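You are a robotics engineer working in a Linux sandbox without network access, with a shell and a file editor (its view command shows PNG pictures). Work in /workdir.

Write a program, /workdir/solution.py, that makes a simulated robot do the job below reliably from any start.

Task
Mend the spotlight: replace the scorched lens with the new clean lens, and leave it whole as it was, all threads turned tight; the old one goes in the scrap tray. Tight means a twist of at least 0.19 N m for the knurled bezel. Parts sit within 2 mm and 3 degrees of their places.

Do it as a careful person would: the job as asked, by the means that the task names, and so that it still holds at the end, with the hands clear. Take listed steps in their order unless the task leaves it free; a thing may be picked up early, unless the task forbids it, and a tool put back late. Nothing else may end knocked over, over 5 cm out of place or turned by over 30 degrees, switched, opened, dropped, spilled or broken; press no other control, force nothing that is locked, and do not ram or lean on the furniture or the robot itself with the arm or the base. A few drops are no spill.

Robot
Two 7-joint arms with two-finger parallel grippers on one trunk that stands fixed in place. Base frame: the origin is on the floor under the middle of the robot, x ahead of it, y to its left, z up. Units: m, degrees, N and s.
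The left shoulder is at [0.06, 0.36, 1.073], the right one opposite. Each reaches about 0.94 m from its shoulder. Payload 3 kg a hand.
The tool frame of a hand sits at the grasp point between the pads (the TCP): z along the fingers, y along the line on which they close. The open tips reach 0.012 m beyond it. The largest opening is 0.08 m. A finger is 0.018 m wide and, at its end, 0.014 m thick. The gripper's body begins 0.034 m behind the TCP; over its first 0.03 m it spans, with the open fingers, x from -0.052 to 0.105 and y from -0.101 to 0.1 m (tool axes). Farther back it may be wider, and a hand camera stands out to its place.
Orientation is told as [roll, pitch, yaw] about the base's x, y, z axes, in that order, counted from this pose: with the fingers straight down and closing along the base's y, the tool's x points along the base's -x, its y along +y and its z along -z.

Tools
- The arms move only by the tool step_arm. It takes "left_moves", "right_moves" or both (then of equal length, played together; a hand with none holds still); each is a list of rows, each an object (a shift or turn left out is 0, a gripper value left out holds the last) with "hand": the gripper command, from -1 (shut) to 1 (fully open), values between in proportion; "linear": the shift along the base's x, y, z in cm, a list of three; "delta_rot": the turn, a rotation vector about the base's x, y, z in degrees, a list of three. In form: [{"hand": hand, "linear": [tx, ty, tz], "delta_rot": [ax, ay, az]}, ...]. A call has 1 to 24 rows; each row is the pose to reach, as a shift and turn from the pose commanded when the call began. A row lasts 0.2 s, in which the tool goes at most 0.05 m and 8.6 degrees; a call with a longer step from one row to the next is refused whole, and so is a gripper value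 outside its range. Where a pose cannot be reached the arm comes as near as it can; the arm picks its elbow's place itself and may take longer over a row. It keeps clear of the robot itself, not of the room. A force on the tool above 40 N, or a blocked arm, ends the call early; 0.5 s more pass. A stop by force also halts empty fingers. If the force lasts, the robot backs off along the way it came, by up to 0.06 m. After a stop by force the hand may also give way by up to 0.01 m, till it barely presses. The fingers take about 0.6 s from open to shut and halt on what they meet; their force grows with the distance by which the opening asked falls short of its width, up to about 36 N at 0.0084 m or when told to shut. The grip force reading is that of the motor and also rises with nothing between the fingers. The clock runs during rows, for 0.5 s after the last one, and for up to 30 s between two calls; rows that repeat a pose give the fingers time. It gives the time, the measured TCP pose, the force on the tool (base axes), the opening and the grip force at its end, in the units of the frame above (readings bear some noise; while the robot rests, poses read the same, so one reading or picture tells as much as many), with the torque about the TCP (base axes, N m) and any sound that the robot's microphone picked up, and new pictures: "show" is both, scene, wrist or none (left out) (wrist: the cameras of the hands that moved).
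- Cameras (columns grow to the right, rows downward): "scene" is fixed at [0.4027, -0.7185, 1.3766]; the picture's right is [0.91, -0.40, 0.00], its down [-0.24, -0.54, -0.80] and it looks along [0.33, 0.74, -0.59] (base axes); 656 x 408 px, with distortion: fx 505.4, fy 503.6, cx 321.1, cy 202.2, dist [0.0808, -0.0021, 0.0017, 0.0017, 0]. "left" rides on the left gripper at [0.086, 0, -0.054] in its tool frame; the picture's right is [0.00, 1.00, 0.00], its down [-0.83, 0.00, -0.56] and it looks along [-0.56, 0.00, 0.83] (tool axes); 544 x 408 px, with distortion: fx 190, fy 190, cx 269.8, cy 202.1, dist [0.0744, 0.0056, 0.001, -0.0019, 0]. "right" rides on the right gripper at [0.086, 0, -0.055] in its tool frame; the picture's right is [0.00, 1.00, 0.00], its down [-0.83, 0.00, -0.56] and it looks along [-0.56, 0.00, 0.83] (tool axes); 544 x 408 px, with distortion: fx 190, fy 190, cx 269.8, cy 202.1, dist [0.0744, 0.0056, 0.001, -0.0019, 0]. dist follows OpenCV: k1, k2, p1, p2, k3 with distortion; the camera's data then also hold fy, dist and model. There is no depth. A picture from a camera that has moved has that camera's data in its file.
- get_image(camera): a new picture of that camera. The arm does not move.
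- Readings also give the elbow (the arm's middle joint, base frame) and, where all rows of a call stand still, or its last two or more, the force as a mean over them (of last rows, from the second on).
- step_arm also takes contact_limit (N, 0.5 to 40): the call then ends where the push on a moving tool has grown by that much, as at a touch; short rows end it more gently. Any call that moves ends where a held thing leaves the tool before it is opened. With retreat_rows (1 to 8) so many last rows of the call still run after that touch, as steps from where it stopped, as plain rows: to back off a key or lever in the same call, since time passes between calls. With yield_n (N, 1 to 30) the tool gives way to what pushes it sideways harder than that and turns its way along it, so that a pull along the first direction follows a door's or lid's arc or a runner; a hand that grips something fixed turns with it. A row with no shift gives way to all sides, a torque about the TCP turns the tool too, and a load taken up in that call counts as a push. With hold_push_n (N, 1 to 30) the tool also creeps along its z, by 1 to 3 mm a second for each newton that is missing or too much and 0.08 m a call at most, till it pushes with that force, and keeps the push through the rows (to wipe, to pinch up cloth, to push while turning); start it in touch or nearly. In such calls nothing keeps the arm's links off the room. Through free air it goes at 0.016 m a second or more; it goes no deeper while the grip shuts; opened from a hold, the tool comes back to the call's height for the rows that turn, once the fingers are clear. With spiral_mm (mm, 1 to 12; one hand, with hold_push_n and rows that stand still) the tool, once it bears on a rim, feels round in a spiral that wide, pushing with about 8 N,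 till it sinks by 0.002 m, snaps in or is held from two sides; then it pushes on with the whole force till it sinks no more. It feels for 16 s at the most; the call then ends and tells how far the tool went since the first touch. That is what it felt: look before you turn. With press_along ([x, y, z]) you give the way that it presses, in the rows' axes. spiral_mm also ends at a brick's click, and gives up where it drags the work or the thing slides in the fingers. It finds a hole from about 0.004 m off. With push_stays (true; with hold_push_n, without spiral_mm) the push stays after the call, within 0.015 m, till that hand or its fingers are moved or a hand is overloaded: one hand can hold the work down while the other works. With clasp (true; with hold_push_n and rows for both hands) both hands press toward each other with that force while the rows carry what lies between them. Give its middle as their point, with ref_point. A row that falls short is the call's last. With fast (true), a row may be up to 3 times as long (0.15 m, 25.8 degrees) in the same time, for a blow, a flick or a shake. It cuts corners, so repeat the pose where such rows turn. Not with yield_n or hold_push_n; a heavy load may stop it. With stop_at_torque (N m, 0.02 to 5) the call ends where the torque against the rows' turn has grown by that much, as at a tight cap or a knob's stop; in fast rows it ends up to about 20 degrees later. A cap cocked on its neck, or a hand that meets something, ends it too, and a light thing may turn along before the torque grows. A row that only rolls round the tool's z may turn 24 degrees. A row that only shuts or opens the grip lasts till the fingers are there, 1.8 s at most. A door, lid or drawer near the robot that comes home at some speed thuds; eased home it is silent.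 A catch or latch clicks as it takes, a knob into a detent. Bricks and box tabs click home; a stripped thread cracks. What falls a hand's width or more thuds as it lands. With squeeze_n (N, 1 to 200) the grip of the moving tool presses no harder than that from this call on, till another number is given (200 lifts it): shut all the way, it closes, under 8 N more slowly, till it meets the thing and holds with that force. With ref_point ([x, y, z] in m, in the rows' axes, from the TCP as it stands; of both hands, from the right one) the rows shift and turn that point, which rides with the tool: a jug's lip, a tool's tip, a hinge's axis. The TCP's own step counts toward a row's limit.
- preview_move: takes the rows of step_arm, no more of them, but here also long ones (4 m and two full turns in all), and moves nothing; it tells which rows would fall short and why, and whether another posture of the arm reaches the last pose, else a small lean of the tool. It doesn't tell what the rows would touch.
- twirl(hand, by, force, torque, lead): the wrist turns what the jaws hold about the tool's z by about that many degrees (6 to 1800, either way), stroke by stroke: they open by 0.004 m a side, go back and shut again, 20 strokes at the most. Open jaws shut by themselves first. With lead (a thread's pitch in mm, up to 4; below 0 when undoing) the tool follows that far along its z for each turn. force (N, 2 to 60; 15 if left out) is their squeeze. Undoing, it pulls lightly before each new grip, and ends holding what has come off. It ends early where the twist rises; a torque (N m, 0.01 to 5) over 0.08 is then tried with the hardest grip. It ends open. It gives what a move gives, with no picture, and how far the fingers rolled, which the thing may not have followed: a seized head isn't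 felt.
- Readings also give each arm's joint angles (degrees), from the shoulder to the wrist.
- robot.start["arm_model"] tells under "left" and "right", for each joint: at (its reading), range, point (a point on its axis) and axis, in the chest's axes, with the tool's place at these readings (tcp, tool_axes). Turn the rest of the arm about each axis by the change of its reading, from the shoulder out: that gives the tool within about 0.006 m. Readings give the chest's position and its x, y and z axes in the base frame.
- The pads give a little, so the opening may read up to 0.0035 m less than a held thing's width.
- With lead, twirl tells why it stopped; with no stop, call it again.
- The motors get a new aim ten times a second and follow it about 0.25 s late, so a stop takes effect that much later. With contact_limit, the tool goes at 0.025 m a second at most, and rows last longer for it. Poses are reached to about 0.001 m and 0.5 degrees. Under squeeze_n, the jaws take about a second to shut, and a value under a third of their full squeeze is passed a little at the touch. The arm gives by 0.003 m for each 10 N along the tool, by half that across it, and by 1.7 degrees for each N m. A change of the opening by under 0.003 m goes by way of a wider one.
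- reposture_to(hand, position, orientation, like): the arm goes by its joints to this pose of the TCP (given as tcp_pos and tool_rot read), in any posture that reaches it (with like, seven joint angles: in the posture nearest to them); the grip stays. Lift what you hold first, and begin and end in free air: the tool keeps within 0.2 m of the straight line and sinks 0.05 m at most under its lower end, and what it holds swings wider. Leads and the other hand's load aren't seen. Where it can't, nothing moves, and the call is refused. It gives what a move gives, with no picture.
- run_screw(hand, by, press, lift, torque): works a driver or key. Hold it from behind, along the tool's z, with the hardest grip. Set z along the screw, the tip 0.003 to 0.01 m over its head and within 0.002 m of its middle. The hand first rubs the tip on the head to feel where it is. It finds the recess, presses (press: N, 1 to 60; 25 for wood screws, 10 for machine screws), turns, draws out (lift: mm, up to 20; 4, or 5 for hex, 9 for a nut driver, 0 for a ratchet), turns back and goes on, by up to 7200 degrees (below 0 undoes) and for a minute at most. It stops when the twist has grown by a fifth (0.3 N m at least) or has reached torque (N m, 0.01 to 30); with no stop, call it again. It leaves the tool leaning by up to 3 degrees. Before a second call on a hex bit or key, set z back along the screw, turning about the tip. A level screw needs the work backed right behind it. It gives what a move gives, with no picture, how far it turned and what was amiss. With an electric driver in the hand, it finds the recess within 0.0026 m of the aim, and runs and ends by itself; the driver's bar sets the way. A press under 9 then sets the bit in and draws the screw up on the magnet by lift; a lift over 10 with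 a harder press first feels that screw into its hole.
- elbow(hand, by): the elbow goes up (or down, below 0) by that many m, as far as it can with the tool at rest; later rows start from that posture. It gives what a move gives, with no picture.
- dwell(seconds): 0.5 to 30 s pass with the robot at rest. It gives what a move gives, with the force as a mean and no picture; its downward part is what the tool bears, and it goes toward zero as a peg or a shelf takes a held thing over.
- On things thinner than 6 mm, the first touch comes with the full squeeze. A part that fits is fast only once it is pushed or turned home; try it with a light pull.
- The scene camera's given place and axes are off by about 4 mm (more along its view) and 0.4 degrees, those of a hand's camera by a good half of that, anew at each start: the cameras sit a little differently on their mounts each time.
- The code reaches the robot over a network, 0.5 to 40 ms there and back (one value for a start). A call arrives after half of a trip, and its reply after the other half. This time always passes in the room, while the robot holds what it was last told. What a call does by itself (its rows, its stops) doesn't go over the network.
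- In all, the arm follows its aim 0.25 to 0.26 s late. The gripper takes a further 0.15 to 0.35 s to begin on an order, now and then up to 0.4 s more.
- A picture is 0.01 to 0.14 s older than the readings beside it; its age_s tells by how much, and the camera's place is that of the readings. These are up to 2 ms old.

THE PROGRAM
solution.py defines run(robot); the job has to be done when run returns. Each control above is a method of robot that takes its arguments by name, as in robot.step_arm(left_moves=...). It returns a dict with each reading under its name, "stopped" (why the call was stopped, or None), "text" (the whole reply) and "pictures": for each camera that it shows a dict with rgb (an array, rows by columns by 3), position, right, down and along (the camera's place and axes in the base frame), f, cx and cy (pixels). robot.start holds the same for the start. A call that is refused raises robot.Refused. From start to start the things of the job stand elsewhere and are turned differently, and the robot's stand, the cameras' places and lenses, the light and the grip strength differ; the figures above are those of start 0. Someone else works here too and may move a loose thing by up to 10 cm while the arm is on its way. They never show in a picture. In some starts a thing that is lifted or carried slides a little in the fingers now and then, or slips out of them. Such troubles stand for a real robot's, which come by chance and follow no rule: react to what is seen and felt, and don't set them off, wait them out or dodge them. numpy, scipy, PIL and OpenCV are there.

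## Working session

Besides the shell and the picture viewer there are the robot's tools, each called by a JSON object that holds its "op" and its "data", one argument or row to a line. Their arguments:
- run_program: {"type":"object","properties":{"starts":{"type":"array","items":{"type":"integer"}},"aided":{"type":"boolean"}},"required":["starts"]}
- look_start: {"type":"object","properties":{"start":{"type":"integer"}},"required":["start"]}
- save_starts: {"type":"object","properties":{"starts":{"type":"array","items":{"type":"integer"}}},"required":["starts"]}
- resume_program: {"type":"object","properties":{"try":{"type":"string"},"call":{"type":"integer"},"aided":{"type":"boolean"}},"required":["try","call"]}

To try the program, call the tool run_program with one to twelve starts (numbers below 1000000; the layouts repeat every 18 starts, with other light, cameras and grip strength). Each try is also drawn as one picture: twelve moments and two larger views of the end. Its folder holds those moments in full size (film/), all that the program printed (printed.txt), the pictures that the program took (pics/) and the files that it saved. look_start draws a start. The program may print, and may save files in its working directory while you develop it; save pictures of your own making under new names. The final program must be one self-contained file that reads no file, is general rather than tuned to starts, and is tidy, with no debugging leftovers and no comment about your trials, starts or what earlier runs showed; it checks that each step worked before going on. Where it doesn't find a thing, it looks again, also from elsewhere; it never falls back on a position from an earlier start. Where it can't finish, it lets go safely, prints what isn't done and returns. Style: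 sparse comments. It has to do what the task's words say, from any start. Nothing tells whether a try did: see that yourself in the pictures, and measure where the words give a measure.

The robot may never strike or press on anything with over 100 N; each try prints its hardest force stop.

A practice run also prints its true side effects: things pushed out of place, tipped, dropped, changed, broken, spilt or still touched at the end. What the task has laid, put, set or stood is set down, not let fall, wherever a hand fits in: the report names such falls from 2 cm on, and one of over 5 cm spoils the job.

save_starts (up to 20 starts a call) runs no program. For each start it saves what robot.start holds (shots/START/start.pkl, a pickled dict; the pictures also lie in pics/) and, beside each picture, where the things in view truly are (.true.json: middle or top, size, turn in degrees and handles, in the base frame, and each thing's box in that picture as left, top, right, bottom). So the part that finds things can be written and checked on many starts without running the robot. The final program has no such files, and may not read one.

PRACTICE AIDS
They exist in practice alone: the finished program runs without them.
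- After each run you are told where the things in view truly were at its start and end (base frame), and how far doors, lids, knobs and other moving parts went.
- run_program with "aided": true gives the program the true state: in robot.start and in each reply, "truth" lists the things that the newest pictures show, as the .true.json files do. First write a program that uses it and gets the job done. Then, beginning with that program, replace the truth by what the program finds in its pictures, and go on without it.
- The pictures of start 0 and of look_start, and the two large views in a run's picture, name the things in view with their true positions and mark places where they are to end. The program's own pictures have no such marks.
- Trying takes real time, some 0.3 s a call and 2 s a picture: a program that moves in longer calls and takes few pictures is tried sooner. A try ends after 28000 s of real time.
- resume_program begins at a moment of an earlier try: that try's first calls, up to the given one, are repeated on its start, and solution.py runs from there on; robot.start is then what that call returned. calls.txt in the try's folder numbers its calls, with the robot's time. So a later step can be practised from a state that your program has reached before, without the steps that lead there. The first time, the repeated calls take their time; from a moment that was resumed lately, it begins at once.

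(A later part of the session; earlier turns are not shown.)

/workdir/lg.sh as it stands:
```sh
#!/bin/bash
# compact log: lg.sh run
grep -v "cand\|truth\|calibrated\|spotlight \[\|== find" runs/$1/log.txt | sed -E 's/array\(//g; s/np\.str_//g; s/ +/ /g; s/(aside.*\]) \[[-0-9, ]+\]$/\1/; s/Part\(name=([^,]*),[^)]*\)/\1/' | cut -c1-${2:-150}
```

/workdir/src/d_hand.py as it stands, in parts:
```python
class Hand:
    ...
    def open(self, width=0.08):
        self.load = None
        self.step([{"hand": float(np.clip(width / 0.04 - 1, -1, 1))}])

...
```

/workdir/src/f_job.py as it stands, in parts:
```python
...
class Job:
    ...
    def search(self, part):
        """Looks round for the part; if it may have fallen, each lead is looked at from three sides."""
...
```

```bash
cd /workdir && sed -n 140,165p runs/032_start110/moves.txt | cut -c1-330; echo; ./lg.sh 032_start112 200
```

```text
118 l 169.0 1   [0.7652 0.0906 0.8621] [  0.1   0.1 -33.8] F [ 0.1  0.1 -0.4] Mz -0.03 w 0.0357 
119 l 169.8 1   [0.7652 0.0906 0.8621] [  0.1   0.1 -33.8] F [ 0.6 -0.1 -0.9] Mz -0.01 w 0.0357 
120 l 170.5 1   [0.7656 0.0895 0.8612] [  0.1   0.1 -33.8] F [-0.6  0.1 -0.5] Mz -0.03 w 0.0357 
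121 l 173.7 17  {'contact_limit': 3} [0.767  0.0899 0.8462] [  0.1   0.1 -33.8] F [ 0.2 -0.7  0.1] Mz 0.0 w 0.0357 ["stopped in row 13 (left hand): the force on the tool changed by as much as was asked; the commanded pose now lies on the row's lin"]
122 l 174.4 1   [0.7653 0.0909 0.8656] [  0.1   0.1 -33.8] F [ 0.2 -0.3 -0.4] Mz 0.03 w 0.0357 
123 l 175.8 1 1.0  [0.7655 0.0907 0.866 ] [  0.1   0.  -33.8] F [-1.   1.2 -0.4] Mz 0.02 w 0.0799 
124 l 176.7 2  {'show': 'wrist'} [0.7655 0.0907 0.8659] [  0.1   0.  -33.8] F [-0.5  0.3 -0.3] Mz 0.01 w 0.0799 
   lens 0.0937 [ 0.8927 -1.0319] 0.57
== screw the bezel on tight
   plan bezel 0 (16, 'left', array([0.7391, 0.2078, 0.7565]), array([  0.    ,   0.    , -42.6296]))
125 l 177.8 1   [0.7655 0.0904 0.8752] [  0.1   0.  -33.8] F [ 0.7 -0.3  0.8] Mz 0.0 w 0.0799 
126 l 179.4 4   [0.7387 0.2069 0.8759] [ -0.2   0.  -42.7] F [ 0.  -0.2 -0.2] Mz 0.0 w 0.0799 
127 l 180.1 1 0.9750000000000001  [0.7386 0.2064 0.8757] [ -0.2   0.  -42.7] F [0.5 0.2 1.5] Mz 0.0 w 0.0799 
128 l 181.1 2  {'show': 'wrist'} [0.7386 0.2064 0.8757] [ -0.2   0.  -42.7] F [-0.6  0.7 -0.1] Mz 0.03 w 0.0799 
      cand bezel [0.74   0.2075] 1.0 0.61 3.02
      cand bezel [ 0.9075 -0.1025] 0.45 0.09 0.4
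      cand bezel [ 0.9425 -0.0725] 0.36 0.06 0.28
      cand bezel [ 0.8925 -0.0275] 0.33 0.06 0.38
      cand bezel [0.7391 0.2078 0.7525] 1.0 0.61 3.02
129 l 182.1 1   [0.7386 0.2064 0.8757] [ -0.2   0.  -42.7] F [ 1.1 -0.3  0.1] Mz -0.02 w 0.0799 
130 l 182.8 1   [0.739  0.2084 0.8759] [ -0.2   0.  -42.7] F [-0.2 -0.4 -0.8] Mz -0.03 w 0.0799 
131 l 183.5 1   [0.7401 0.2081 0.8746] [ -0.2   0.  -42.7] F [ 0.9  0.  -0.6] Mz 0.0 w 0.0799 
132 l 187.1 15  {'contact_limit': 4} [0.7399 0.2079 0.8013] [ -0.2   0.  -42.7] F [0.  0.1 0.8] Mz -0.02 w 0.0799 
133 l 188.0 2  {'show': 'wrist'} [0.7401 0.2086 0.8016] [ -0.2   0.  -42.7] F [-0.1 -0.3  0.1] Mz 0.0 w 0.0799 
      cand bezel [0.74   0.2075] 1.0 0.55 2.9
      cand bezel [0.7396 0.2078 0.7525] 1.0 0.55 2.9

[24 35.4] == take the bezel off and lay it aside
[76 103.7] aside bezel 1 [0.7 0.085 0.7562] [ 0. 0. 164.8132]
[83 117.7] == put the scorched lens in the scrap tray
[83 117.7] plan scorched lens 0 (2, 'right', [ 0.7651, -0.0098, 0.8374]), [ 0. , 0. , 166.4149]))
[96 131.4] plan tray (5, 'right', [ 0.6925, -0.1775, 0.7634]), [ 0. , 0. , 176.1008]))
[103 143.7] == put the clean lens in
[103 143.7] plan clean lens 0 (88, 'left', [0.8763, 0.0843, 0.7624]), [ 0. , -28. , 1.3456]))
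[122 173.5] aside clean lens 0 [ 0.6625 -0.0525 0.7654] [ 0. -28. 15.6135]
[129 186.8] plan clean lens 0 (0, 'right', [ 0.6615, -0.0528, 0.7594]), [0. , 0. , 7.0541]))
[154 220.1] in hand clean lens [0. 0.0072 1.4073] 1 0.51
[159 226.6] seat clean lens 2.4 [-0.0078 0.0172 2.3927]
[167 236.2] lens 0.094 [0. 0.8672] 0.57
[167 236.2] == screw the bezel on tight
[167 236.2] plan bezel 0 (0, 'right', [0.6994, 0.0847, 0.7562]), [ 0. , 0. , -15.1817]))
[187 260.1] in hand bezel [-0. 0.0019 1.2722] 1 0.54
[196 270.5] in hand bezel [-0. 0.0007 1.3799] 0 0.57
[198 289.4] in hand bezel [-0. -0.0001 1.0354] 0 0.61
[198 289.4] seat bezel -0.2 [ 0.39 0.0034 -0.2354]
[206 298.6] HITCH fit_bezel Hitch('the right arm fell short')
[257 363.8] in hand bezel [-0. -0.0025 -0.7153] 0 0.61
[266 374.6] seat bezel 0.7 [-0.5042 -0.1933 0.7153]
[328 455.0] screwed 1085.5148793983476 0.1
[328 455.0] == see that the scorched lens is still in the tray
```

```bash
cd /workdir && awk '$1>=143 && $1<=172 || /HITCH|seat|in hand/' runs/032_start110/moves.txt | cut -c1-360 | sed -n 1,60p
```

```text
   in hand clean lens [-0.     -0.0019  1.5544] 0 0.53
   seat clean lens 1.7 [-0.1155 -0.5511  1.7456]
143 l 199.9 10   [0.7654 0.0903 0.8764] [ -0.1   0.  -42.7] F [-0.1 -1.5 -0.7] Mz 0.03 w 0.0586 
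144 l 200.9 2  {'show': 'wrist'} [0.7651 0.0898 0.877 ] [ -0.1  -0.1 -42.7] F [-0.4  0.4 -0.1] Mz -0.01 w 0.0586 
   in hand bezel [-0.      0.0008  0.5265] 0 0.51
145 l 201.9 1   [0.7651 0.0899 0.8769] [ -0.2   0.  -42.7] F [-0.1  0.5 -0.2] Mz -0.04 w 0.0586 
146 l 202.7 1   [0.7653 0.0897 0.8748] [ -0.2   0.  -42.7] F [-0.1  0.5 -0.9] Mz 0.04 w 0.0586 
147 l 204.0 4  {'contact_limit': 4} [0.7669 0.0899 0.8584] [ -0.1  -0.1 -42.7] F [ 0.8 -0.8  0.8] Mz -0.01 w 0.0586 
148 l 204.8 1   [0.7669 0.09   0.8586] [ -0.1   0.  -42.7] F [ 0.5 -0.2 -0.5] Mz -0.01 w 0.0586 
149 l 205.5 1   [0.7658 0.0894 0.8586] [ -0.1  -0.1 -42.7] F [ 0.3  0.5 -1.1] Mz 0.01 w 0.0586 
150 l 208.9 21  {'contact_limit': 3} [0.765  0.0901 0.8408] [ -0.2   0.  -42.7] F [ 0.2 -0.2 -0.6] Mz 0.04 w 0.0586 ["stopped in row 14 (left hand): the force on the tool changed by as much as was asked; the commanded pose now lies on the row's lin"]
151 l 209.8 2  {'show': 'wrist'} [0.765  0.09   0.8408] [ -0.2   0.  -42.7] F [-0.2 -0.4 -0.4] Mz -0.03 w 0.0586 
   in hand bezel [ 0.     -0.0005  0.7534] 0 0.53
152 l 227.7 3  {'hold_push_n': 8, 'spiral_mm': 4} [0.7654 0.0897 0.8351] [  0.   -0.3 -44.7] F [-13.9   2.7  12.1] Mz 0.05 w 0.0586 ['the left tool went since the first touch: [-0.0001, 0.0001, 0.0]']
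153 l 228.6 2  {'show': 'wrist'} [0.7654 0.0897 0.8351] [  0.   -0.2 -44.7] F [-13.5   3.2  11.4] Mz -0.01 w 0.0586 
   in hand bezel [-0.      0.0003  0.8125] 0 0.59
   seat bezel -0.2 [-0.2137 -0.2535 -0.2125]
154 l 230.7 1 0.9750000000000001  [0.7654 0.0898 0.835 ] [  0.   -0.2 -44.7] F [-0.1 -1.   0.7] Mz -0.02 w 0.0794 
155 l 231.4 1 1.0  [0.7654 0.0897 0.8351] [  0.   -0.2 -44.7] F [-0.3  0.  -0.4] Mz 0.02 w 0.0794 
156 l 232.2 1   [0.7684 0.0898 0.8302] [  0.2   0.4 -44.6] F [ 0.3 -0.8 -0.5] Mz 0.01 w 0.0794 
157 l 233.1 2   [0.7682 0.0895 0.8298] [  0.2   0.4 -44.7] F [-1.  -0.2  0.8] Mz -0.01 w 0.0794 
158 l 234.7 5   [0.7676 0.0902 0.8291] [ 0.1  0.2 49.8] F [ 0.6 -0.1 -1.1] Mz -0.01 w 0.0794 
159 l 235.6 2   [0.7679 0.0897 0.8293] [ 0.1  0.2 49.3] F [0.7 0.  0. ] Mz 0.0 w 0.0794 
HITCH fit_bezel Hitch('the left arm fell short')
160 l 236.3 1 1.0  [0.7679 0.0897 0.8293] [ 0.1  0.2 49.3] F [-0.4  0.6 -0.7] Mz -0.03 w 0.0794 
161 l 237.1 1   [0.7679 0.0897 0.8293] [ 0.1  0.2 49.3] F [-0.2 -0.1  0.4] Mz -0.02 w 0.0794 
162 l 239.0 7   [0.7684 0.0911 0.8294] [   0.1    0.  -104.2] F [ 0.8  0.5 -0.2] Mz 0.01 w 0.0794 
163 l 240.3 4   [0.7675 0.0894 0.8297] [  0.1   0.3 168.6] F [-0.2 -0.1  0.4] Mz 0.04 w 0.0794 
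164 l 241.1 1   [0.7661 0.0905 0.8293] [  0.1   0.2 169.2] F [0.1 0.1 0.3] Mz 0.02 w 0.0794 
165 l 241.8 1   [0.766  0.0905 0.8293] [  0.1   0.2 169.2] F [-0.1  0.  -0.1] Mz -0.03 w 0.0794 
166 l 242.6 1   [0.7645 0.0898 0.8283] [  0.1   0.2 169.2] F [ 0.8 -0.5 -0.3] Mz 0.0 w 0.0794 
167 l 243.3 1   [0.7657 0.0894 0.8292] [  0.1   0.2 169.2] F [ 0.4  0.5 -0.5] Mz -0.01 w 0.0794 
168 l 244.8 1 -1 {'squeeze_n': 25} [0.7657 0.0899 0.8291] [  0.1   0.2 169.2] F [-0.2 -0.2  1.4] Mz 0.01 w 0.0586 
169 l 251.2 17  {'stop_at_torque': 1.2} [0.7662 0.0895 0.829 ] [  0.    0.1 -28.3] F [2.4 0.2 1.2] Mz -0.28 w 0.058 
170 l 254.1 8  {'stop_at_torque': 1.2} [0.7657 0.0906 0.8288] [ 0.1  0.1 47.7] F [-5.   4.5  0.6] Mz -0.76 w 0.0581 
171 l 255.7 1 1.0  [0.7657 0.0906 0.8289] [ 0.   0.1 47.7] F [-0.2  0.  -0.1] Mz 0.03 w 0.08 
172 l 257.6 7   [0.7659 0.0901 0.8285] [   0.1    0.1 -104.1] F [0.6 0.5 0.7] Mz 0.01 w 0.08 
   in hand bezel [ 0.     -0.0031 -0.3808] 1 0.58
   in hand bezel [ 0.     -0.0012 -0.4321] 0 0.62
   in hand bezel [-0.     -0.0043 -0.4256] 0 0.6
   seat bezel 0.6 [-1.3133 -0.7541  0.6256]
```

```bash
cd /workdir && awk '$1>=186 && $1<=216' runs/032_start112/moves.txt | cut -c1-360 | grep -v "^ \|^==\|^HITCH"
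```

```text
186 r 259.1 10   [ 0.7657 -0.0107  0.8742] [ -0.1  -0.1 -15.3] F [ 0.8  0.1 -0.6] Mz 0.01 w 0.0567 
187 r 260.1 2  {'show': 'wrist'} [ 0.7658 -0.0106  0.8741] [ -0.1  -0.1 -15.3] F [ 0.4 -1.1  0.5] Mz 0.02 w 0.0567 
188 r 261.0 1   [ 0.7658 -0.0106  0.8741] [ -0.1  -0.1 -15.3] F [-0.3  0.2 -0.8] Mz 0.0 w 0.0567 
189 r 261.7 1   [ 0.7651 -0.0097  0.8752] [ -0.1  -0.1 -15.3] F [-0.7 -0.1  0.3] Mz -0.02 w 0.0567 
190 r 263.1 4  {'contact_limit': 4} [ 0.7662 -0.0096  0.8609] [ -0.1  -0.1 -15.3] F [ 0.  -0.4 -0.3] Mz 0.04 w 0.0567 
191 r 263.8 1   [ 0.7662 -0.0096  0.8609] [ -0.1  -0.1 -15.3] F [ 0.5 -0.6 -0.9] Mz 0.02 w 0.0567 
192 r 264.5 1   [ 0.7657 -0.0087  0.8596] [ -0.1  -0.1 -15.3] F [-1.3  0.  -0.5] Mz 0.01 w 0.0567 
193 r 265.2 1   [ 0.7647 -0.0093  0.8595] [ -0.1  -0.1 -15.3] F [-0.3  0.  -0.8] Mz 0.01 w 0.0567 
194 r 266.0 1   [ 0.7647 -0.0093  0.8596] [ -0.1  -0.1 -15.3] F [ 0.9 -0.2 -0.4] Mz -0.01 w 0.0567 
195 r 269.6 21  {'contact_limit': 3} [ 0.7646 -0.0097  0.8409] [ -0.1  -0.1 -15.3] F [ 0.1 -0.5  0.7] Mz -0.02 w 0.0567 ["stopped in row 16 (right hand): the force on the tool changed by as much as was asked; the commanded pose now lies on the row's li"]
196 r 270.5 2  {'show': 'wrist'} [ 0.7646 -0.0097  0.8409] [ -0.1  -0.1 -15.3] F [-0.4  0.4  0.2] Mz -0.02 w 0.0567 
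197 r 288.5 3  {'hold_push_n': 8, 'spiral_mm': 4} [ 0.7655 -0.0098  0.835 ] [ -0.2   0.3 -15.4] F [ 0.3 -4.7  6.7] Mz -0.01 w 0.0567 ['the right tool went since the first touch: [0.0002, 0.0004, -0.0001]']
198 r 289.4 2  {'show': 'wrist'} [ 0.7655 -0.0097  0.835 ] [ -0.2   0.3 -15.4] F [-0.3 -3.8  6.8] Mz 0.03 w 0.0567 
199 r 291.2 1 0.9750000000000001  [ 0.7653 -0.0098  0.8349] [ -0.2   0.3 -15.4] F [-0.5 -0.2  0.7] Mz -0.02 w 0.0788 
200 r 291.9 1 1.0  [ 0.7653 -0.0097  0.835 ] [ -0.2   0.3 -15.4] F [-0.5  0.1  0.8] Mz 0.02 w 0.0788 
201 r 292.6 1   [ 0.7646 -0.0068  0.8312] [  0.2   0.  -15.4] F [ 0.   0.2 -0.2] Mz -0.03 w 0.0788 
202 r 293.6 2   [ 0.7643 -0.0068  0.8311] [  0.2   0.  -15.4] F [-0.3  0.3  0. ] Mz 0.0 w 0.0788 
203 r 295.9 8   [ 0.7644 -0.0077  0.8304] [  0.    0.1 154.4] F [-0.8 -0.1 -0.4] Mz -0.03 w 0.0788 
204 r 296.8 2   [ 0.7639 -0.0078  0.8302] [  0.    0.  154.2] F [ 0.2 -0.2 -0.6] Mz 0.0 w 0.0788 
205 r 297.7 2   [ 0.7639 -0.0084  0.8291] [   0.1    0.1 -162.9] F [-0.6 -0.7  0.9] Mz -0.01 w 0.0788 
206 r 298.6 2   [ 0.7639 -0.0085  0.8292] [   0.1    0.1 -163.3] F [ 0.3 -0.3  0.1] Mz 0.03 w 0.0788 
207 r 299.4 1 1.0  [ 0.7639 -0.0085  0.8293] [   0.1    0.1 -163.3] F [-0.9 -0.2  0. ] Mz 0.02 w 0.0788 
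208 r 300.1 1   [ 0.7641 -0.0085  0.8304] [   0.1    0.1 -163.3] F [-0.3  0.1 -0.5] Mz -0.04 w 0.0788 
209 r 302.0 7   [ 0.7643 -0.0076  0.8308] [-0.1  0.  43.3] F [ 0.5 -0.6  0.9] Mz -0.02 w 0.0788 
210 r 303.3 4   [ 0.7643 -0.0086  0.8307] [  0.1   0.  -43.9] F [ 0.   0.  -0.1] Mz 0.01 w 0.0788 
211 r 304.0 1   [ 0.7643 -0.0093  0.8299] [  0.1   0.  -43.5] F [0.1 0.5 0.1] Mz 0.0 w 0.0788 
212 r 304.8 1   [ 0.7645 -0.0093  0.8288] [  0.1   0.  -43.5] F [0.1 0.1 0.1] Mz -0.02 w 0.0788 
213 r 305.5 1   [ 0.7659 -0.0095  0.8288] [  0.1   0.  -43.5] F [-0.3 -0.1 -0.5] Mz -0.01 w 0.0788 
214 r 306.2 1   [ 0.7647 -0.0094  0.8288] [  0.1   0.  -43.5] F [-0.4  0.1 -0.2] Mz -0.01 w 0.0788 
215 r 307.9 1 -1 {'squeeze_n': 25} [ 0.7646 -0.0097  0.829 ] [  0.1   0.  -43.5] F [-0.2  0.   0.4] Mz 0.02 w 0.0575 
216 r 311.8 17  {'stop_at_torque': 1.2} [ 0.7653 -0.01    0.8288] [  0.    0.1 119.4] F [-0.2 -0.6 -0.4] Mz 0.0 w 0.0575 
```

```bash
cd /workdir && awk '$1>=169 && $1<=226' runs/032_start110/moves.txt | grep -v "^ \|^==\|^HITCH" | cut -c1-330
```

```text
169 l 251.2 17  {'stop_at_torque': 1.2} [0.7662 0.0895 0.829 ] [  0.    0.1 -28.3] F [2.4 0.2 1.2] Mz -0.28 w 0.058 
170 l 254.1 8  {'stop_at_torque': 1.2} [0.7657 0.0906 0.8288] [ 0.1  0.1 47.7] F [-5.   4.5  0.6] Mz -0.76 w 0.0581 
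171 l 255.7 1 1.0  [0.7657 0.0906 0.8289] [ 0.   0.1 47.7] F [-0.2  0.  -0.1] Mz 0.03 w 0.08 
172 l 257.6 7   [0.7659 0.0901 0.8285] [   0.1    0.1 -104.1] F [0.6 0.5 0.7] Mz 0.01 w 0.08 
173 l 258.9 4   [0.7659 0.09   0.8289] [  0.    0.2 168.6] F [-0.3  0.  -1.3] Mz 0.01 w 0.08 
174 l 259.7 1   [0.7662 0.0898 0.8302] [  0.1   0.2 169.2] F [ 0.2 -0.1 -0.3] Mz 0.01 w 0.08 
175 l 260.4 1   [0.7662 0.0898 0.8301] [  0.1   0.2 169.2] F [-0.1  0.5 -0.3] Mz 0.02 w 0.08 
176 l 261.1 1   [0.7651 0.0902 0.8301] [  0.1   0.2 169.2] F [ 0.3  0.5 -0.6] Mz 0.01 w 0.08 
177 l 262.9 1 -1 {'squeeze_n': 25} [0.7651 0.09   0.8301] [  0.1   0.2 169.2] F [ 0.7 -0.5  0. ] Mz 0.01 w 0.0585 
178 l 265.6 7  {'stop_at_torque': 1.2} [0.765  0.0899 0.8302] [  0.    0.  -74.4] F [-0.3  0.5  1.1] Mz -0.04 w 0.058 ['stops so far: 1, the hardest at 40 N', 'stopped in row 7 (left hand): the force on the tool passed its limit at 40 N (the readings are from after the stop); the commanded']
179 l 266.7 1 1.0  [0.7651 0.0899 0.8303] [  0.    0.  -74.4] F [ 0.2 -0.3 -0.1] Mz 0.02 w 0.0802 ['stops so far: 1, the hardest at 40 N']
180 l 268.5 6   [0.7643 0.0899 0.8307] [ -0.2   0.3 168.6] F [ 0.3  0.2 -0.2] Mz -0.01 w 0.0802 ['stops so far: 1, the hardest at 40 N']
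181 l 269.2 1   [0.7654 0.0901 0.8313] [ -0.1   0.2 169.1] F [0.5 0.  1. ] Mz 0.01 w 0.0802 ['stops so far: 1, the hardest at 40 N']
182 l 270.7 1 -1 {'squeeze_n': 25} [0.7654 0.0901 0.8312] [ -0.1   0.2 169.1] F [-0.8 -1.4  0.4] Mz -0.01 w 0.0585 ['stops so far: 1, the hardest at 40 N']
183 l 273.9 7  {'stop_at_torque': 1.2} [0.7646 0.0903 0.8309] [  0.1   0.1 -38.7] F [-5.   1.6  0.6] Mz -0.52 w 0.0586 ['stops so far: 1, the hardest at 40 N']
184 l 275.6 4  {'stop_at_torque': 1.2} [0.7663 0.0915 0.8313] [ 0.  -0.1 48.3] F [0.5 4.2 0.6] Mz -0.78 w 0.0584 ['stops so far: 1, the hardest at 40 N']
185 l 276.8 1 1.0  [0.7657 0.0892 0.8313] [ 0.  -0.1 49.3] F [-0.8  1.6 -0.2] Mz -0.02 w 0.0799 ['stops so far: 1, the hardest at 40 N']
186 l 278.7 7   [0.7658 0.0908 0.8311] [   0.2   -0.2 -104.2] F [ 0.5  0.2 -0.6] Mz -0.01 w 0.0799 ['stops so far: 1, the hardest at 40 N']
187 l 280.0 4   [0.765  0.0904 0.8308] [ -0.1   0.1 168.8] F [ 0.   0.9 -0.1] Mz 0.0 w 0.0799 ['stops so far: 1, the hardest at 40 N']
188 l 280.8 1   [0.7662 0.0901 0.8323] [ -0.1   0.1 169.3] F [-0.6  1.  -0.1] Mz 0.01 w 0.0799 ['stops so far: 1, the hardest at 40 N']
189 l 281.5 1   [0.7661 0.09   0.8321] [ -0.1   0.1 169.3] F [ 0.5 -0.6 -0.9] Mz -0.04 w 0.0799 ['stops so far: 1, the hardest at 40 N']
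190 l 283.1 1 -1 {'squeeze_n': 25} [0.7661 0.0898 0.8322] [ -0.1   0.1 169.3] F [-0.5  0.1  0.5] Mz -0.04 w 0.0585 ['stops so far: 1, the hardest at 40 N']
191 l 285.8 7  {'stop_at_torque': 1.2} [0.7651 0.0901 0.8314] [  0.   -0.4 -68.4] F [-1.3 -0.5  0.1] Mz -0.02 w 0.0572 ['stops so far: 1, the hardest at 40 N', 'stopped in row 7 (left hand): the torque grew by the amount asked; the commanded pose is now the measured one']
192 l 286.9 1 1.0  [0.7652 0.0901 0.8314] [ -0.4   0.  -68.4] F [-0.1 -0.4 -0.3] Mz -0.02 w 0.0793 ['stops so far: 1, the hardest at 40 N']
193 l 287.7 1   [0.7652 0.0901 0.8314] [ -0.4   0.  -68.4] F [-0.1 -0.3  0.8] Mz -0.02 w 0.0793 ['stops so far: 1, the hardest at 40 N']
194 l 289.4 6   [0.7647 0.0897 0.8317] [ -0.4   0.4 168.7] F [ 0.1  0.1 -0.7] Mz 0.0 w 0.0793 ['stops so far: 1, the hardest at 40 N']
195 l 290.1 1   [0.7657 0.0904 0.8325] [ -0.4   0.3 169.2] F [ 0.1 -0.8 -1.3] Mz -0.04 w 0.0793 ['stops so far: 1, the hardest at 40 N']
196 l 291.7 1 -1 {'squeeze_n': 25} [0.7655 0.0901 0.8325] [ -0.3   0.3 169.2] F [ 0.1 -1.8  0.5] Mz 0.01 w 0.0578 ['stops so far: 1, the hardest at 40 N']
197 l 293.6 7  {'stop_at_torque': 1.2} [0.7652 0.0903 0.8328] [ -0.4   0.4 -38. ] F [-4.1 -0.6  1.1] Mz 0.01 w 0.0578 ['stops so far: 1, the hardest at 40 N']
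198 l 295.0 4  {'stop_at_torque': 1.2} [0.765  0.09   0.8328] [-0.3  0.3 49.2] F [-0.2 -0.7 -0.1] Mz -0.02 w 0.0578 ['stops so far: 1, the hardest at 40 N']
199 l 296.1 1 1.0  [0.7651 0.09   0.8329] [-0.3  0.3 49.2] F [ 0.4  1.  -0.2] Mz -0.01 w 0.0798 ['stops so far: 1, the hardest at 40 N']
200 l 298.0 7   [0.7656 0.0899 0.833 ] [  -0.2    0.1 -104.3] F [-0.2  0.5  0.6] Mz 0.0 w 0.0798 ['stops so far: 1, the hardest at 40 N']
201 l 299.4 4   [0.7654 0.0895 0.8326] [ -0.1   0.4 168.2] F [0.1 0.7 0.3] Mz 0.0 w 0.0798 ['stops so far: 1, the hardest at 40 N']
202 l 300.1 1   [0.7654 0.0896 0.834 ] [  0.    0.4 168.8] F [0.3 0.9 0.2] Mz 0.01 w 0.0798 ['stops so far: 1, the hardest at 40 N']
203 l 301.6 1 -1 {'squeeze_n': 25} [0.7654 0.0895 0.8342] [  0.    0.4 168.8] F [-0.6  0.   0. ] Mz 0.02 w 0.0577 ['stops so far: 1, the hardest at 40 N']
204 l 303.6 7  {'stop_at_torque': 1.2} [0.7651 0.0904 0.8342] [  0.    0.4 -38.1] F [-0.2 -0.5  1.1] Mz 0.03 w 0.0577 ['stops so far: 1, the hardest at 40 N']
205 l 304.9 4  {'stop_at_torque': 1.2} [0.7649 0.09   0.8344] [-0.2  0.  49.2] F [0.  0.1 0.2] Mz 0.0 w 0.0577 ['stops so far: 1, the hardest at 40 N']
206 l 306.5 5  {'contact_limit': 6} [0.7657 0.0898 0.8429] [-0.2  0.  49. ] F [ 0.5  0.7 -0.1] Mz -0.01 w 0.0577 ['stops so far: 1, the hardest at 40 N']
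207 l 307.6 3   [0.7657 0.0899 0.8758] [-0.2  0.1 48.9] F [-0.2 -0.4  0. ] Mz -0.04 w 0.0577 ['stops so far: 1, the hardest at 40 N']
208 l 308.6 2  {'show': 'wrist'} [0.7656 0.0898 0.8763] [-0.2  0.1 49. ] F [-0.5  0.4 -0.6] Mz -0.01 w 0.0577 ['stops so far: 1, the hardest at 40 N']
209 l 309.6 1   [0.7656 0.0898 0.8763] [-0.2  0.1 49. ] F [-0.1 -0.4 -0.1] Mz 0.03 w 0.0577 ['stops so far: 1, the hardest at 40 N']
210 l 310.4 1   [0.7658 0.0907 0.8751] [-0.2  0.1 49. ] F [-0.2 -0.6 -0.7] Mz 0.03 w 0.0577 ['stops so far: 1, the hardest at 40 N']
211 l 311.1 1   [0.7654 0.0895 0.8751] [-0.2  0.  48.9] F [ 0.5  0.1 -0.4] Mz 0.01 w 0.0577 ['stops so far: 1, the hardest at 40 N']
212 l 312.5 4  {'contact_limit': 4} [0.7645 0.0911 0.8571] [-0.1  0.1 49. ] F [ 0.   0.4 -0.6] Mz -0.02 w 0.0577 ['stops so far: 1, the hardest at 40 N']
213 l 313.2 1   [0.7646 0.091  0.8572] [-0.2  0.1 49. ] F [ 0.2 -0.5 -0.6] Mz -0.02 w 0.0577 ['stops so far: 1, the hardest at 40 N']
214 l 313.9 1   [0.7655 0.0896 0.8579] [-0.2  0.  48.9] F [-0.2 -0.2 -0.4] Mz 0.02 w 0.0577 ['stops so far: 1, the hardest at 40 N']
215 l 317.3 21  {'contact_limit': 3} [0.7659 0.0891 0.8403] [-0.1  0.1 49. ] F [-0.3 -0.7 -0.2] Mz -0.02 w 0.0577 ['stops so far: 1, the hardest at 40 N', "stopped in row 14 (left hand): the force on the tool changed by as much as was asked; the commanded pose now lies on the row's lin"]
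216 l 318.2 2  {'show': 'wrist'} [0.7659 0.0891 0.8404] [-0.1  0.1 49. ] F [-0.3  0.3 -0.1] Mz 0.0 w 0.0577 ['stops so far: 1, the hardest at 40 N']
217 l 322.4 3  {'hold_push_n': 8, 'spiral_mm': 4} [0.7643 0.0892 0.8347] [-0.1  0.  48.9] F [ 1.4 -0.2  0.9] Mz 0.02 w 0.0576 ['the left tool went since the first touch: [-0.0016, 0.0, -0.0056]', 'stops so far: 1, the hardest at 40 N', 'stopped in row 3 (left hand): it sank and bears again, or is held from two sides; the command
218 l 323.3 2  {'show': 'wrist'} [0.7643 0.0892 0.8347] [-0.1  0.  48.9] F [ 0.5 -0.3 -0.3] Mz -0.06 w 0.0576 ['stops so far: 1, the hardest at 40 N']
219 l 324.6 1 0.9750000000000001  [0.7643 0.0893 0.8346] [-0.1  0.  48.9] F [-0.6 -0.6 -0.2] Mz -0.01 w 0.0785 ['stops so far: 1, the hardest at 40 N']
220 l 325.3 1 1.0  [0.7643 0.0892 0.8347] [-0.1  0.  48.9] F [ 0.5  0.5 -0.7] Mz 0.01 w 0.0785 ['stops so far: 1, the hardest at 40 N']
221 l 326.0 1   [0.7643 0.0892 0.8347] [-0.1  0.  48.9] F [-0.2  0.1  1.1] Mz 0.02 w 0.0785 ['stops so far: 1, the hardest at 40 N']
222 l 326.8 1   [0.7643 0.0892 0.8347] [-0.1  0.  48.9] F [-0.5 -0.5  0.5] Mz -0.04 w 0.0785 ['stops so far: 1, the hardest at 40 N']
223 l 327.5 1   [0.7655 0.0904 0.8348] [-0.2  0.  48.9] F [-0.4 -0.6  0.2] Mz -0.01 w 0.0785 ['stops so far: 1, the hardest at 40 N']
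224 l 329.1 1 -1 {'squeeze_n': 25} [0.7655 0.0905 0.8349] [-0.2  0.  48.9] F [-0.4 -0.6  0.3] Mz -0.01 w 0.0575 ['stops so far: 1, the hardest at 40 N']
225 l 332.4 14  {'stop_at_torque': 0.3} [0.7647 0.0893 0.8341] [  -0.2    0.  -119.2] F [-4.4 -0.5 -1.1] Mz -0.04 w 0.0575 ['stops so far: 1, the hardest at 40 N']
226 l 334.1 6  {'stop_at_torque': 0.3} [0.7643 0.0899 0.8335] [ -0.1  -0.1 168.7] F [-7.6  0.8  1.3] Mz 0.01 w 0.0572 ['stops so far: 1, the hardest at 40 N']
```

```bash
cd /workdir && grep -l "spiral_mm" runs/*/moves.txt | wc -l; grep -H "spiral_mm" runs/*/moves.txt | cut -c1-260 | tail -30; grep -H "fell short" runs/*/log.txt | cut -c1-160 | tail -20
```

```text
33
runs/027_start74/moves.txt:124 l 182.6 3  {'hold_push_n': 8, 'spiral_mm': 4} [0.7643 0.0896 0.8372] [  0.4  -0.3 -72.8] F [ 1.3 -0.6  0.3] Mz 0.0 w 0.0408 ['the left tool went since the first touch: [-0.0006, -0.0001, 0.0002]', 'stopped in row 3 (left hand): i
runs/027_start77/moves.txt:156 l 237.7 3  {'hold_push_n': 8, 'spiral_mm': 4} [0.7651 0.0902 0.8334] [-0.4 -0.7 47.6] F [0.2 0.3 0.3] Mz 0.0 w 0.0566 ['the left tool went since the first touch: [-0.0008, 0.0007, -0.0066]', 'stopped in row 3 (left hand): it sank
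runs/027_start78/moves.txt:113 r 165.3 3  {'hold_push_n': 8, 'spiral_mm': 4} [ 0.7646 -0.0094  0.8371] [-0.2  0.1 99.1] F [0.4 0.  0.2] Mz 0.02 w 0.0406 ['the right tool went since the first touch: [-0.0008, -0.0003, -0.005]', 'stopped in row 3 (right hand): i
runs/027_start79/moves.txt:132 l 186.0 3  {'hold_push_n': 8, 'spiral_mm': 4} [0.7648 0.09   0.8383] [  0.3  -0.9 -31.4] F [ 1.7 -0.9  0.4] Mz -0.02 w 0.0405 ['the left tool went since the first touch: [-0.0009, 0.0007, 0.0003]', 'stopped in row 3 (left hand): 
runs/028_start82/moves.txt:178 r 269.0 3  {'hold_push_n': 8, 'spiral_mm': 4} [ 0.7656 -0.009   0.8337] [ 0.1 -0.6 59.7] F [ 0.1 -0.1  0.1] Mz -0.01 w 0.0582 ['the right tool went since the first touch: [-0.0007, -0.0004, -0.006]', 'stopped in row 3 (right hand
runs/028_start83/moves.txt:123 l 170.5 3  {'hold_push_n': 8, 'spiral_mm': 4} [0.7658 0.0904 0.8386] [ 0.   0.6 30. ] F [ 0.6 -0.4  2.5] Mz 0.01 w 0.0406 ['the left tool went since the first touch: [-0.002, -0.0004, -0.0058]', 'stopped in row 3 (left hand): it 
runs/028_start83/moves.txt:160 l 219.4 3  {'hold_push_n': 8, 'spiral_mm': 4} [0.765  0.0901 0.8345] [ -0.1  -0.2 -62.9] F [-0.2 -1.   0.4] Mz -0.03 w 0.0567 ['the left tool went since the first touch: [-0.0021, -0.0004, -0.0058]', 'stopped in row 3 (left hand)
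runs/028_start84/moves.txt:170 l 244.5 3  {'hold_push_n': 8, 'spiral_mm': 4} [0.765  0.0898 0.8338] [ -0.1  -0.3 -26. ] F [-2.   0.6  1.1] Mz 0.01 w 0.0583 ['the left tool went since the first touch: [0.0, 0.0, 0.0]', 'stopped in row 3 (left hand): it sank and
runs/028_start85/moves.txt:140 l 204.3 3  {'hold_push_n': 8, 'spiral_mm': 4} [0.8137 0.0894 0.8377] [   0.9    0.3 -125.5] F [ 1.4 -0.9  1.3] Mz 0.03 w 0.041 ['the left tool went since the first touch: [-0.0014, -0.0003, 0.0003]', 'stopped in row 3 (left hand)
runs/028_start86/moves.txt:182 r 257.3 3  {'hold_push_n': 8, 'spiral_mm': 4} [ 0.7656 -0.0103  0.8349] [  0.2   0.  -32.3] F [-1.8 -1.7  0.8] Mz -0.03 w 0.0583 ['the right tool went since the first touch: [0.0, 0.0, 0.0]', 'stopped in row 3 (right hand): it sa
runs/028_start88/moves.txt:125 l 175.3 3  {'hold_push_n': 8, 'spiral_mm': 4} [0.7651 0.0403 0.8374] [  -0.2    0.  -109.3] F [-0.4  0.7  0.9] Mz -0.03 w 0.0407 ['the left tool went since the first touch: [-0.0009, 0.0007, -0.0051]', 'stopped in row 3 (left han
runs/028_start88/moves.txt:203 l 284.8 3  {'hold_push_n': 8, 'spiral_mm': 4} [0.7649 0.0402 0.8364] [  0.2   0.2 -49.5] F [ 0.4 -1.2  2. ] Mz -0.02 w 0.0569 ['the left tool went since the first touch: [-0.0029, 0.0006, -0.0061]', 'stopped in row 3 (left hand):
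runs/029_start101/moves.txt:118 l 170.7 3  {'hold_push_n': 8, 'spiral_mm': 4} [0.7645 0.0902 0.8438] [-0.4 -0.7 31.4] F [1.5 0.1 1.3] Mz 0.01 w 0.0404 ['the left tool went since the first touch: [-0.0015, -0.0001, 0.0002]', 'stopped in row 3 (left hand): it sa
runs/029_start101/moves.txt:119 l 178.1 3  {'hold_push_n': 8, 'spiral_mm': 7} [0.7652 0.091  0.8438] [-0.5 -0.4 31.8] F [ 1.2 -0.9  0.5] Mz 0.03 w 0.0404 ['the left tool went since the first touch: [0.0002, 0.0008, 0.0001]', 'stopped in row 3 (left hand): it s
runs/029_start101/moves.txt:183 l 270.1 3  {'hold_push_n': 8, 'spiral_mm': 4} [0.7651 0.0901 0.8343] [ 0.   0.2 47.7] F [1.  0.5 0.2] Mz 0.0 w 0.0568 ['the left tool went since the first touch: [-0.0008, -0.001, -0.0062]', 'stopped in row 3 (left hand): it san
runs/029_start90/moves.txt:159 r 245.8 3  {'hold_push_n': 8, 'spiral_mm': 4} [ 0.7645 -0.1105  0.8378] [ -0.3   0.6 172.4] F [0.4 0.7 0.8] Mz -0.02 w 0.041 ['the right tool went since the first touch: [-0.0014, -0.0008, -0.0043]', 'stopped in row 3 (right hand
runs/029_start92/moves.txt:126 l 173.0 3  {'hold_push_n': 8, 'spiral_mm': 4} [0.7641 0.09   0.8377] [-0.4 -0.5 26.5] F [ 0.7 -0.4  1.2] Mz 0.01 w 0.041 ['the left tool went since the first touch: [-0.0007, 0.0007, 0.0003]', 'stopped in row 3 (left hand): it sa
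runs/029_start92/moves.txt:166 l 222.5 3  {'hold_push_n': 8, 'spiral_mm': 4} [0.7655 0.0906 0.8343] [-0.1  0.3 48.8] F [-0.4  0.8 -0.2] Mz 0.01 w 0.0569 ['the left tool went since the first touch: [-0.0004, 0.0012, -0.0058]', 'stopped in row 3 (left hand): it 
runs/029_start97/moves.txt:112 l 166.8 3  {'hold_push_n': 8, 'spiral_mm': 4} [0.7645 0.0899 0.844 ] [-0.1 -0.5 13.7] F [ 0.2 -0.6  1.9] Mz -0.03 w 0.0404 ['the left tool went since the first touch: [-0.0015, 0.0, 0.0002]', 'stopped in row 3 (left hand): it san
runs/029_start97/moves.txt:113 l 172.7 3  {'hold_push_n': 8, 'spiral_mm': 7} [0.7644 0.0905 0.8433] [-0.5 -1.1 14.4] F [1.9 0.4 0.4] Mz 0.02 w 0.0404 ['the left tool went since the first touch: [-0.0006, 0.0004, 0.0001]', 'stopped in row 3 (left hand): it sank
runs/032_start105/moves.txt:210 r 325.9 3  {'hold_push_n': 8, 'spiral_mm': 4} [ 0.764  -0.0105  0.8372] [ -0.2   0.2 165.9] F [0.6 0.7 0.8] Mz -0.03 w 0.0412 ['the right tool went since the first touch: [-0.0011, -0.0009, -0.0046]', 'stopped in row 3 (right ha
runs/032_start107/moves.txt:160 r 232.3 3  {'hold_push_n': 8, 'spiral_mm': 4} [ 0.815  -0.1094  0.8339] [-0.1 -0.2 76.9] F [-3.2 -1.2  0. ] Mz -0.03 w 0.0575 ['the right tool went since the first touch: [0.0, 0.0, -0.0001]', 'stopped in row 3 (right hand): it 
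runs/032_start108/moves.txt:178 r 250.1 3  {'hold_push_n': 8, 'spiral_mm': 4} [ 0.7653 -0.1102  0.8342] [ -0.6   0.6 141.2] F [-0.3  0.   0.9] Mz 0.01 w 0.0574 ['the right tool went since the first touch: [-0.0005, 0.0011, -0.0059]', 'stopped in row 3 (right h
runs/032_start109/moves.txt:106 r 169.4 3  {'hold_push_n': 8, 'spiral_mm': 4} [ 0.8143 -0.1094  0.8379] [ -0.2  -0.1 107.3] F [-0.7  0.6  1.8] Mz -0.01 w 0.0407 ['the right tool went since the first touch: [-0.0011, 0.0005, 0.0001]', 'stopped in row 3 (right h
runs/032_start110/moves.txt:152 l 227.7 3  {'hold_push_n': 8, 'spiral_mm': 4} [0.7654 0.0897 0.8351] [  0.   -0.3 -44.7] F [-13.9   2.7  12.1] Mz 0.05 w 0.0586 ['the left tool went since the first touch: [-0.0001, 0.0001, 0.0]']
runs/032_start110/moves.txt:217 l 322.4 3  {'hold_push_n': 8, 'spiral_mm': 4} [0.7643 0.0892 0.8347] [-0.1  0.  48.9] F [ 1.4 -0.2  0.9] Mz 0.02 w 0.0576 ['the left tool went since the first touch: [-0.0016, 0.0, -0.0056]', 'stops so far: 1, the hardest at 40 
runs/032_start111/moves.txt:139 r 206.3 3  {'hold_push_n': 8, 'spiral_mm': 4} [ 0.764  -0.0092  0.8341] [  0.2   0.2 137.8] F [ 0.6 -1.5  0.4] Mz 0.02 w 0.0566 ['the right tool went since the first touch: [-0.0009, 0.0019, -0.006]', 'stopped in row 3 (right ha
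runs/032_start112/moves.txt:197 r 288.5 3  {'hold_push_n': 8, 'spiral_mm': 4} [ 0.7655 -0.0098  0.835 ] [ -0.2   0.3 -15.4] F [ 0.3 -4.7  6.7] Mz -0.01 w 0.0567 ['the right tool went since the first touch: [0.0002, 0.0004, -0.0001]']
runs/032_start113/moves.txt:151 l 218.1 3  {'hold_push_n': 8, 'spiral_mm': 4} [0.7654 0.0886 0.838 ] [ -0.2  -0.3 -69.7] F [-0.2 -0.6  1. ] Mz 0.01 w 0.0408 ['the left tool went since the first touch: [-0.0006, -0.0016, -0.0059]', 'stopped in row 3 (left hand)
runs/032_start113/moves.txt:189 l 280.1 3  {'hold_push_n': 8, 'spiral_mm': 4} [0.765  0.0898 0.835 ] [  0.3   0.  -54.1] F [10.5  0.3  0.1] Mz 0.0 w 0.0584 ['the left tool went since the first touch: [-0.0001, 0.0001, 0.0]']
runs/024_start67/log.txt:[158 256.5] HITCH remove_bezel Hitch('the left arm fell short')
runs/024_start67/log.txt:[186 300.2] HITCH remove_bezel Hitch('the right arm fell short')
runs/024_start67/log.txt:[188 301.9] HITCH remove_bezel Hitch('the right arm fell short')
runs/024_start67/log.txt:[190 303.8] HITCH remove_bezel Hitch('the right arm fell short')
runs/024_start67/log.txt:[192 305.6] HITCH remove_bezel Hitch('the right arm fell short')
runs/032_start110/log.txt:[159 235.6] HITCH fit_bezel Hitch('the left arm fell short')
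runs/032_start112/log.txt:[206 298.6] HITCH fit_bezel Hitch('the right arm fell short')
```

```bash
cd /workdir && python - <<'E'
import glob,re
import numpy as np
for f in sorted(glob.glob('runs/02[789]_*/moves.txt')+glob.glob('runs/032_*/moves.txt')):
    out=[]
    for l in open(f):
        if 'put the scorched' in l: break
        if "'stop_at_torque': 1.2" in l:
            mz=float(re.search(r'Mz (\S+)',l).group(1)); F=re.search(r'F \[([^\]]*)\]',l).group(1)
            F=np.linalg.norm(np.array(F.split(),float))
            out.append(f"{mz:+.2f}/{F:.0f}"+('S' if 'stopped' in l else ''))
    print(f.split('/')[1][4:],' '.join(out))
E
```

```text
start72 -0.02/6 -0.01/6 +0.02/4 +0.02/3 +0.01/7 +0.05/5 +0.01/1 +0.07/3 -0.01/3 +0.02/4 -0.02/4 +0.00/4
start73 -0.02/4 -0.03/4 -0.04/7 +0.04/10 +0.03/5 +0.04/2 +0.09/3 -0.04/3 +0.01/3 -0.01/2
start74 +0.04/3 -0.05/4 +0.04/1 +0.01/4 +0.03/7 +0.04/5 -0.05/2 +0.05/5 +0.00/3 -0.01/3
start75 +0.03/2 -0.02/4 +0.04/4 +0.00/5 +0.06/4 +0.04/2 +0.00/1 +0.05/3 +0.03/3 +0.00/4
start76 -0.04/4 -0.04/3 -0.02/4 -0.07/5 +0.01/3 +0.01/5 -0.03/4 +0.01/4 -0.04/3 -0.03/2
start77 +0.02/8 -0.02/4 +0.02/7 -0.05/6 +0.06/4 -0.01/6 +0.01/8 -0.01/5 -0.03/4 -0.05/4
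start78 +0.05/8 +0.00/8 +0.06/3 -0.02/10 +0.01/1 -0.06/2 +0.06/8 +0.06/15 +0.00/3 +0.01/4
start79 +0.02/5 -0.03/3 +0.08/6 +0.02/7 +0.01/5 +0.05/7 -0.02/7 -0.04/4 -0.02/2 +0.02/3
start80 +0.06/2 -0.02/3 +0.01/3 +0.06/2 +0.05/2 -0.07/4 +0.07/4 +0.04/4 -0.01/4 +0.00/3
start81 +0.02/2 -0.03/5 -0.02/5 +0.04/6 +0.02/4 +0.06/2 +0.01/2 +0.02/3 -0.01/4 +0.02/4
start82 +0.05/3 -0.02/6 +0.03/4 +0.08/3 +0.01/7 +0.06/10 +0.02/1 +0.07/6 -0.01/2 +0.04/2
start83 -0.04/4 +0.01/4 -0.04/7 +0.01/2 -0.04/2 +0.04/1 +0.02/6 -0.05/6 -0.02/4 +0.01/6
start84 +0.01/3 +0.03/2 -0.04/5 -0.02/4 +0.02/4 -0.04/5 -0.03/5 -0.06/4 -0.03/3 +0.00/2
start85 -0.02/4 -0.04/5 +0.01/10 -0.02/6 +0.01/9 +0.05/5 +0.02/5 +0.07/6 -0.04/2 +0.01/2
start86 -0.01/7 -0.05/7 -0.01/6 +0.02/6 +0.05/3 -0.04/7 +0.07/3 +0.06/2 -0.02/3 +0.00/1
start87 +0.04/4 -0.03/4 -0.04/7 -0.04/3 +0.06/3 +0.03/3 +0.03/3 +0.08/2 -0.01/4 +0.02/2
start88 +0.01/7 -0.04/9 -0.04/8 +0.01/8 -0.03/9 +0.00/5 -0.05/5 -0.04/4 -0.06/11 -0.01/7
start89 +0.02/6 -0.02/4 +0.02/6 +0.04/3 +0.02/3 +0.03/6 -0.03/5 +0.03/7 +0.01/2 -0.05/1
start100 -0.01/4 -0.01/4 +0.02/7 +0.03/11 +0.04/17 -0.01/16 +0.08/4 +0.03/4 -0.04/4 +0.01/5
start101 -0.01/6 +0.01/6 -0.04/10 +0.01/5 +0.09/3 +0.01/4 +0.01/4 -0.01/3 +0.01/3 -0.03/1
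start90 +0.00/3 +0.00/8 +0.03/2 +0.05/4 +0.06/5 +0.02/6 +0.02/4 -0.02/4 +0.03/4 -0.03/6
start91 -0.04/3 -0.05/5 -0.03/5 +0.06/7 -0.06/4 +0.08/5 -0.01/3 +0.02/8 +0.00/2 -0.02/3
start92 +0.05/7 -0.04/6 +0.00/4 -0.05/16 +0.07/6 -0.01/6 +0.02/1 +0.03/6 +0.03/8 -0.01/4
start93 +0.01/2 -0.09/2 -0.01/4 +0.03/5 -0.04/8 +0.00/6 -0.05/1 +0.03/6 -0.01/3 +0.02/4
start94 +0.01/3 +0.01/2 -0.02/2 +0.07/7 +0.02/3 -0.03/7 +0.02/1 -0.02/6 -0.07/2 -0.02/4
start95 +0.06/3 -0.03/2 +0.05/3 -0.08/3 +0.06/4 -0.01/3 +0.05/4 +0.07/4 -0.02/3 +0.01/1
start96 +0.02/3 +0.02/9 -0.03/3 +0.01/3 +0.04/3 -0.01/5 +0.02/4 -0.01/6 -0.01/4 -0.02/5
start97 +0.02/6 -0.05/6 +0.04/3 +0.02/3 +0.06/4 -0.01/4 +0.02/6 -0.09/2 +0.01/1 -0.05/1
start98 +0.00/1 +0.04/2 +0.08/4 +0.03/1 +0.03/5 +0.02/6 -0.03/4 +0.02/6 +0.04/2 -0.01/4
start99 +0.00/2 +0.03/2 +0.06/2 +0.05/3 +0.08/5 +0.04/3 -0.01/3 +0.03/4 -0.02/2 -0.01/2
start102 +0.00/1 +0.03/3 +0.03/3 +0.01/3 -0.01/3 +0.04/3 +0.06/3 +0.04/3 +0.02/1 +0.00/1
start103 -0.04/6 -0.02/4 +0.02/6 +0.00/3 -0.03/5 +0.06/5 +0.05/6 +0.06/5 +0.03/2 +0.00/5
start104 +0.03/7 +0.04/2 -0.01/3 +0.03/7 +0.05/5 +0.02/2 +0.04/3 +0.04/3 +0.04/2 -0.01/2
start105 +0.03/6 -0.03/3 +0.02/4 -0.06/1 +0.03/1 -0.03/6 +0.05/3 +0.04/2 +0.00/2 -0.04/1
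start106 +0.03/7 +0.01/5 -0.02/4 -0.04/5 +0.05/3 +0.01/6 -0.02/4 +0.01/4 -0.02/6 +0.01/5
start107 +0.04/3 -0.02/10 +0.01/9 +0.01/17 -0.01/5 -0.01/10 -0.03/3 +0.06/5 +0.01/5 +0.01/3
start108 -0.01/3 -0.06/5 +0.06/1 +0.04/3 +0.03/5 +0.00/8 +0.01/5 +0.05/7 -0.03/3 -0.01/2
start109 +0.02/3 +0.04/3 +0.06/3 -0.03/2 +0.09/4 +0.05/3 -0.05/2 +0.03/3 -0.04/3 -0.01/5
start110 +0.05/5 -0.01/6 -0.06/11 +0.06/10 +0.02/7 -0.02/4 +0.02/6 +0.07/8 +0.04/6 -0.01/3
start111 -0.02/6 -0.02/6 +0.02/1 -0.04/7 +0.05/8 -0.04/5 +0.06/2 +0.02/4 -0.01/4 +0.00/4
start112 -0.01/7 +0.03/5 +0.03/2 +0.02/2 -0.05/3 +0.02/3 -0.02/4 +0.02/4 -0.02/1 -0.02/1
start113 +0.04/3 +0.00/6 -0.03/7 +0.06/9 -0.05/9 +0.04/7 -0.03/9 +0.06/9 +0.01/6 +0.02/6
```

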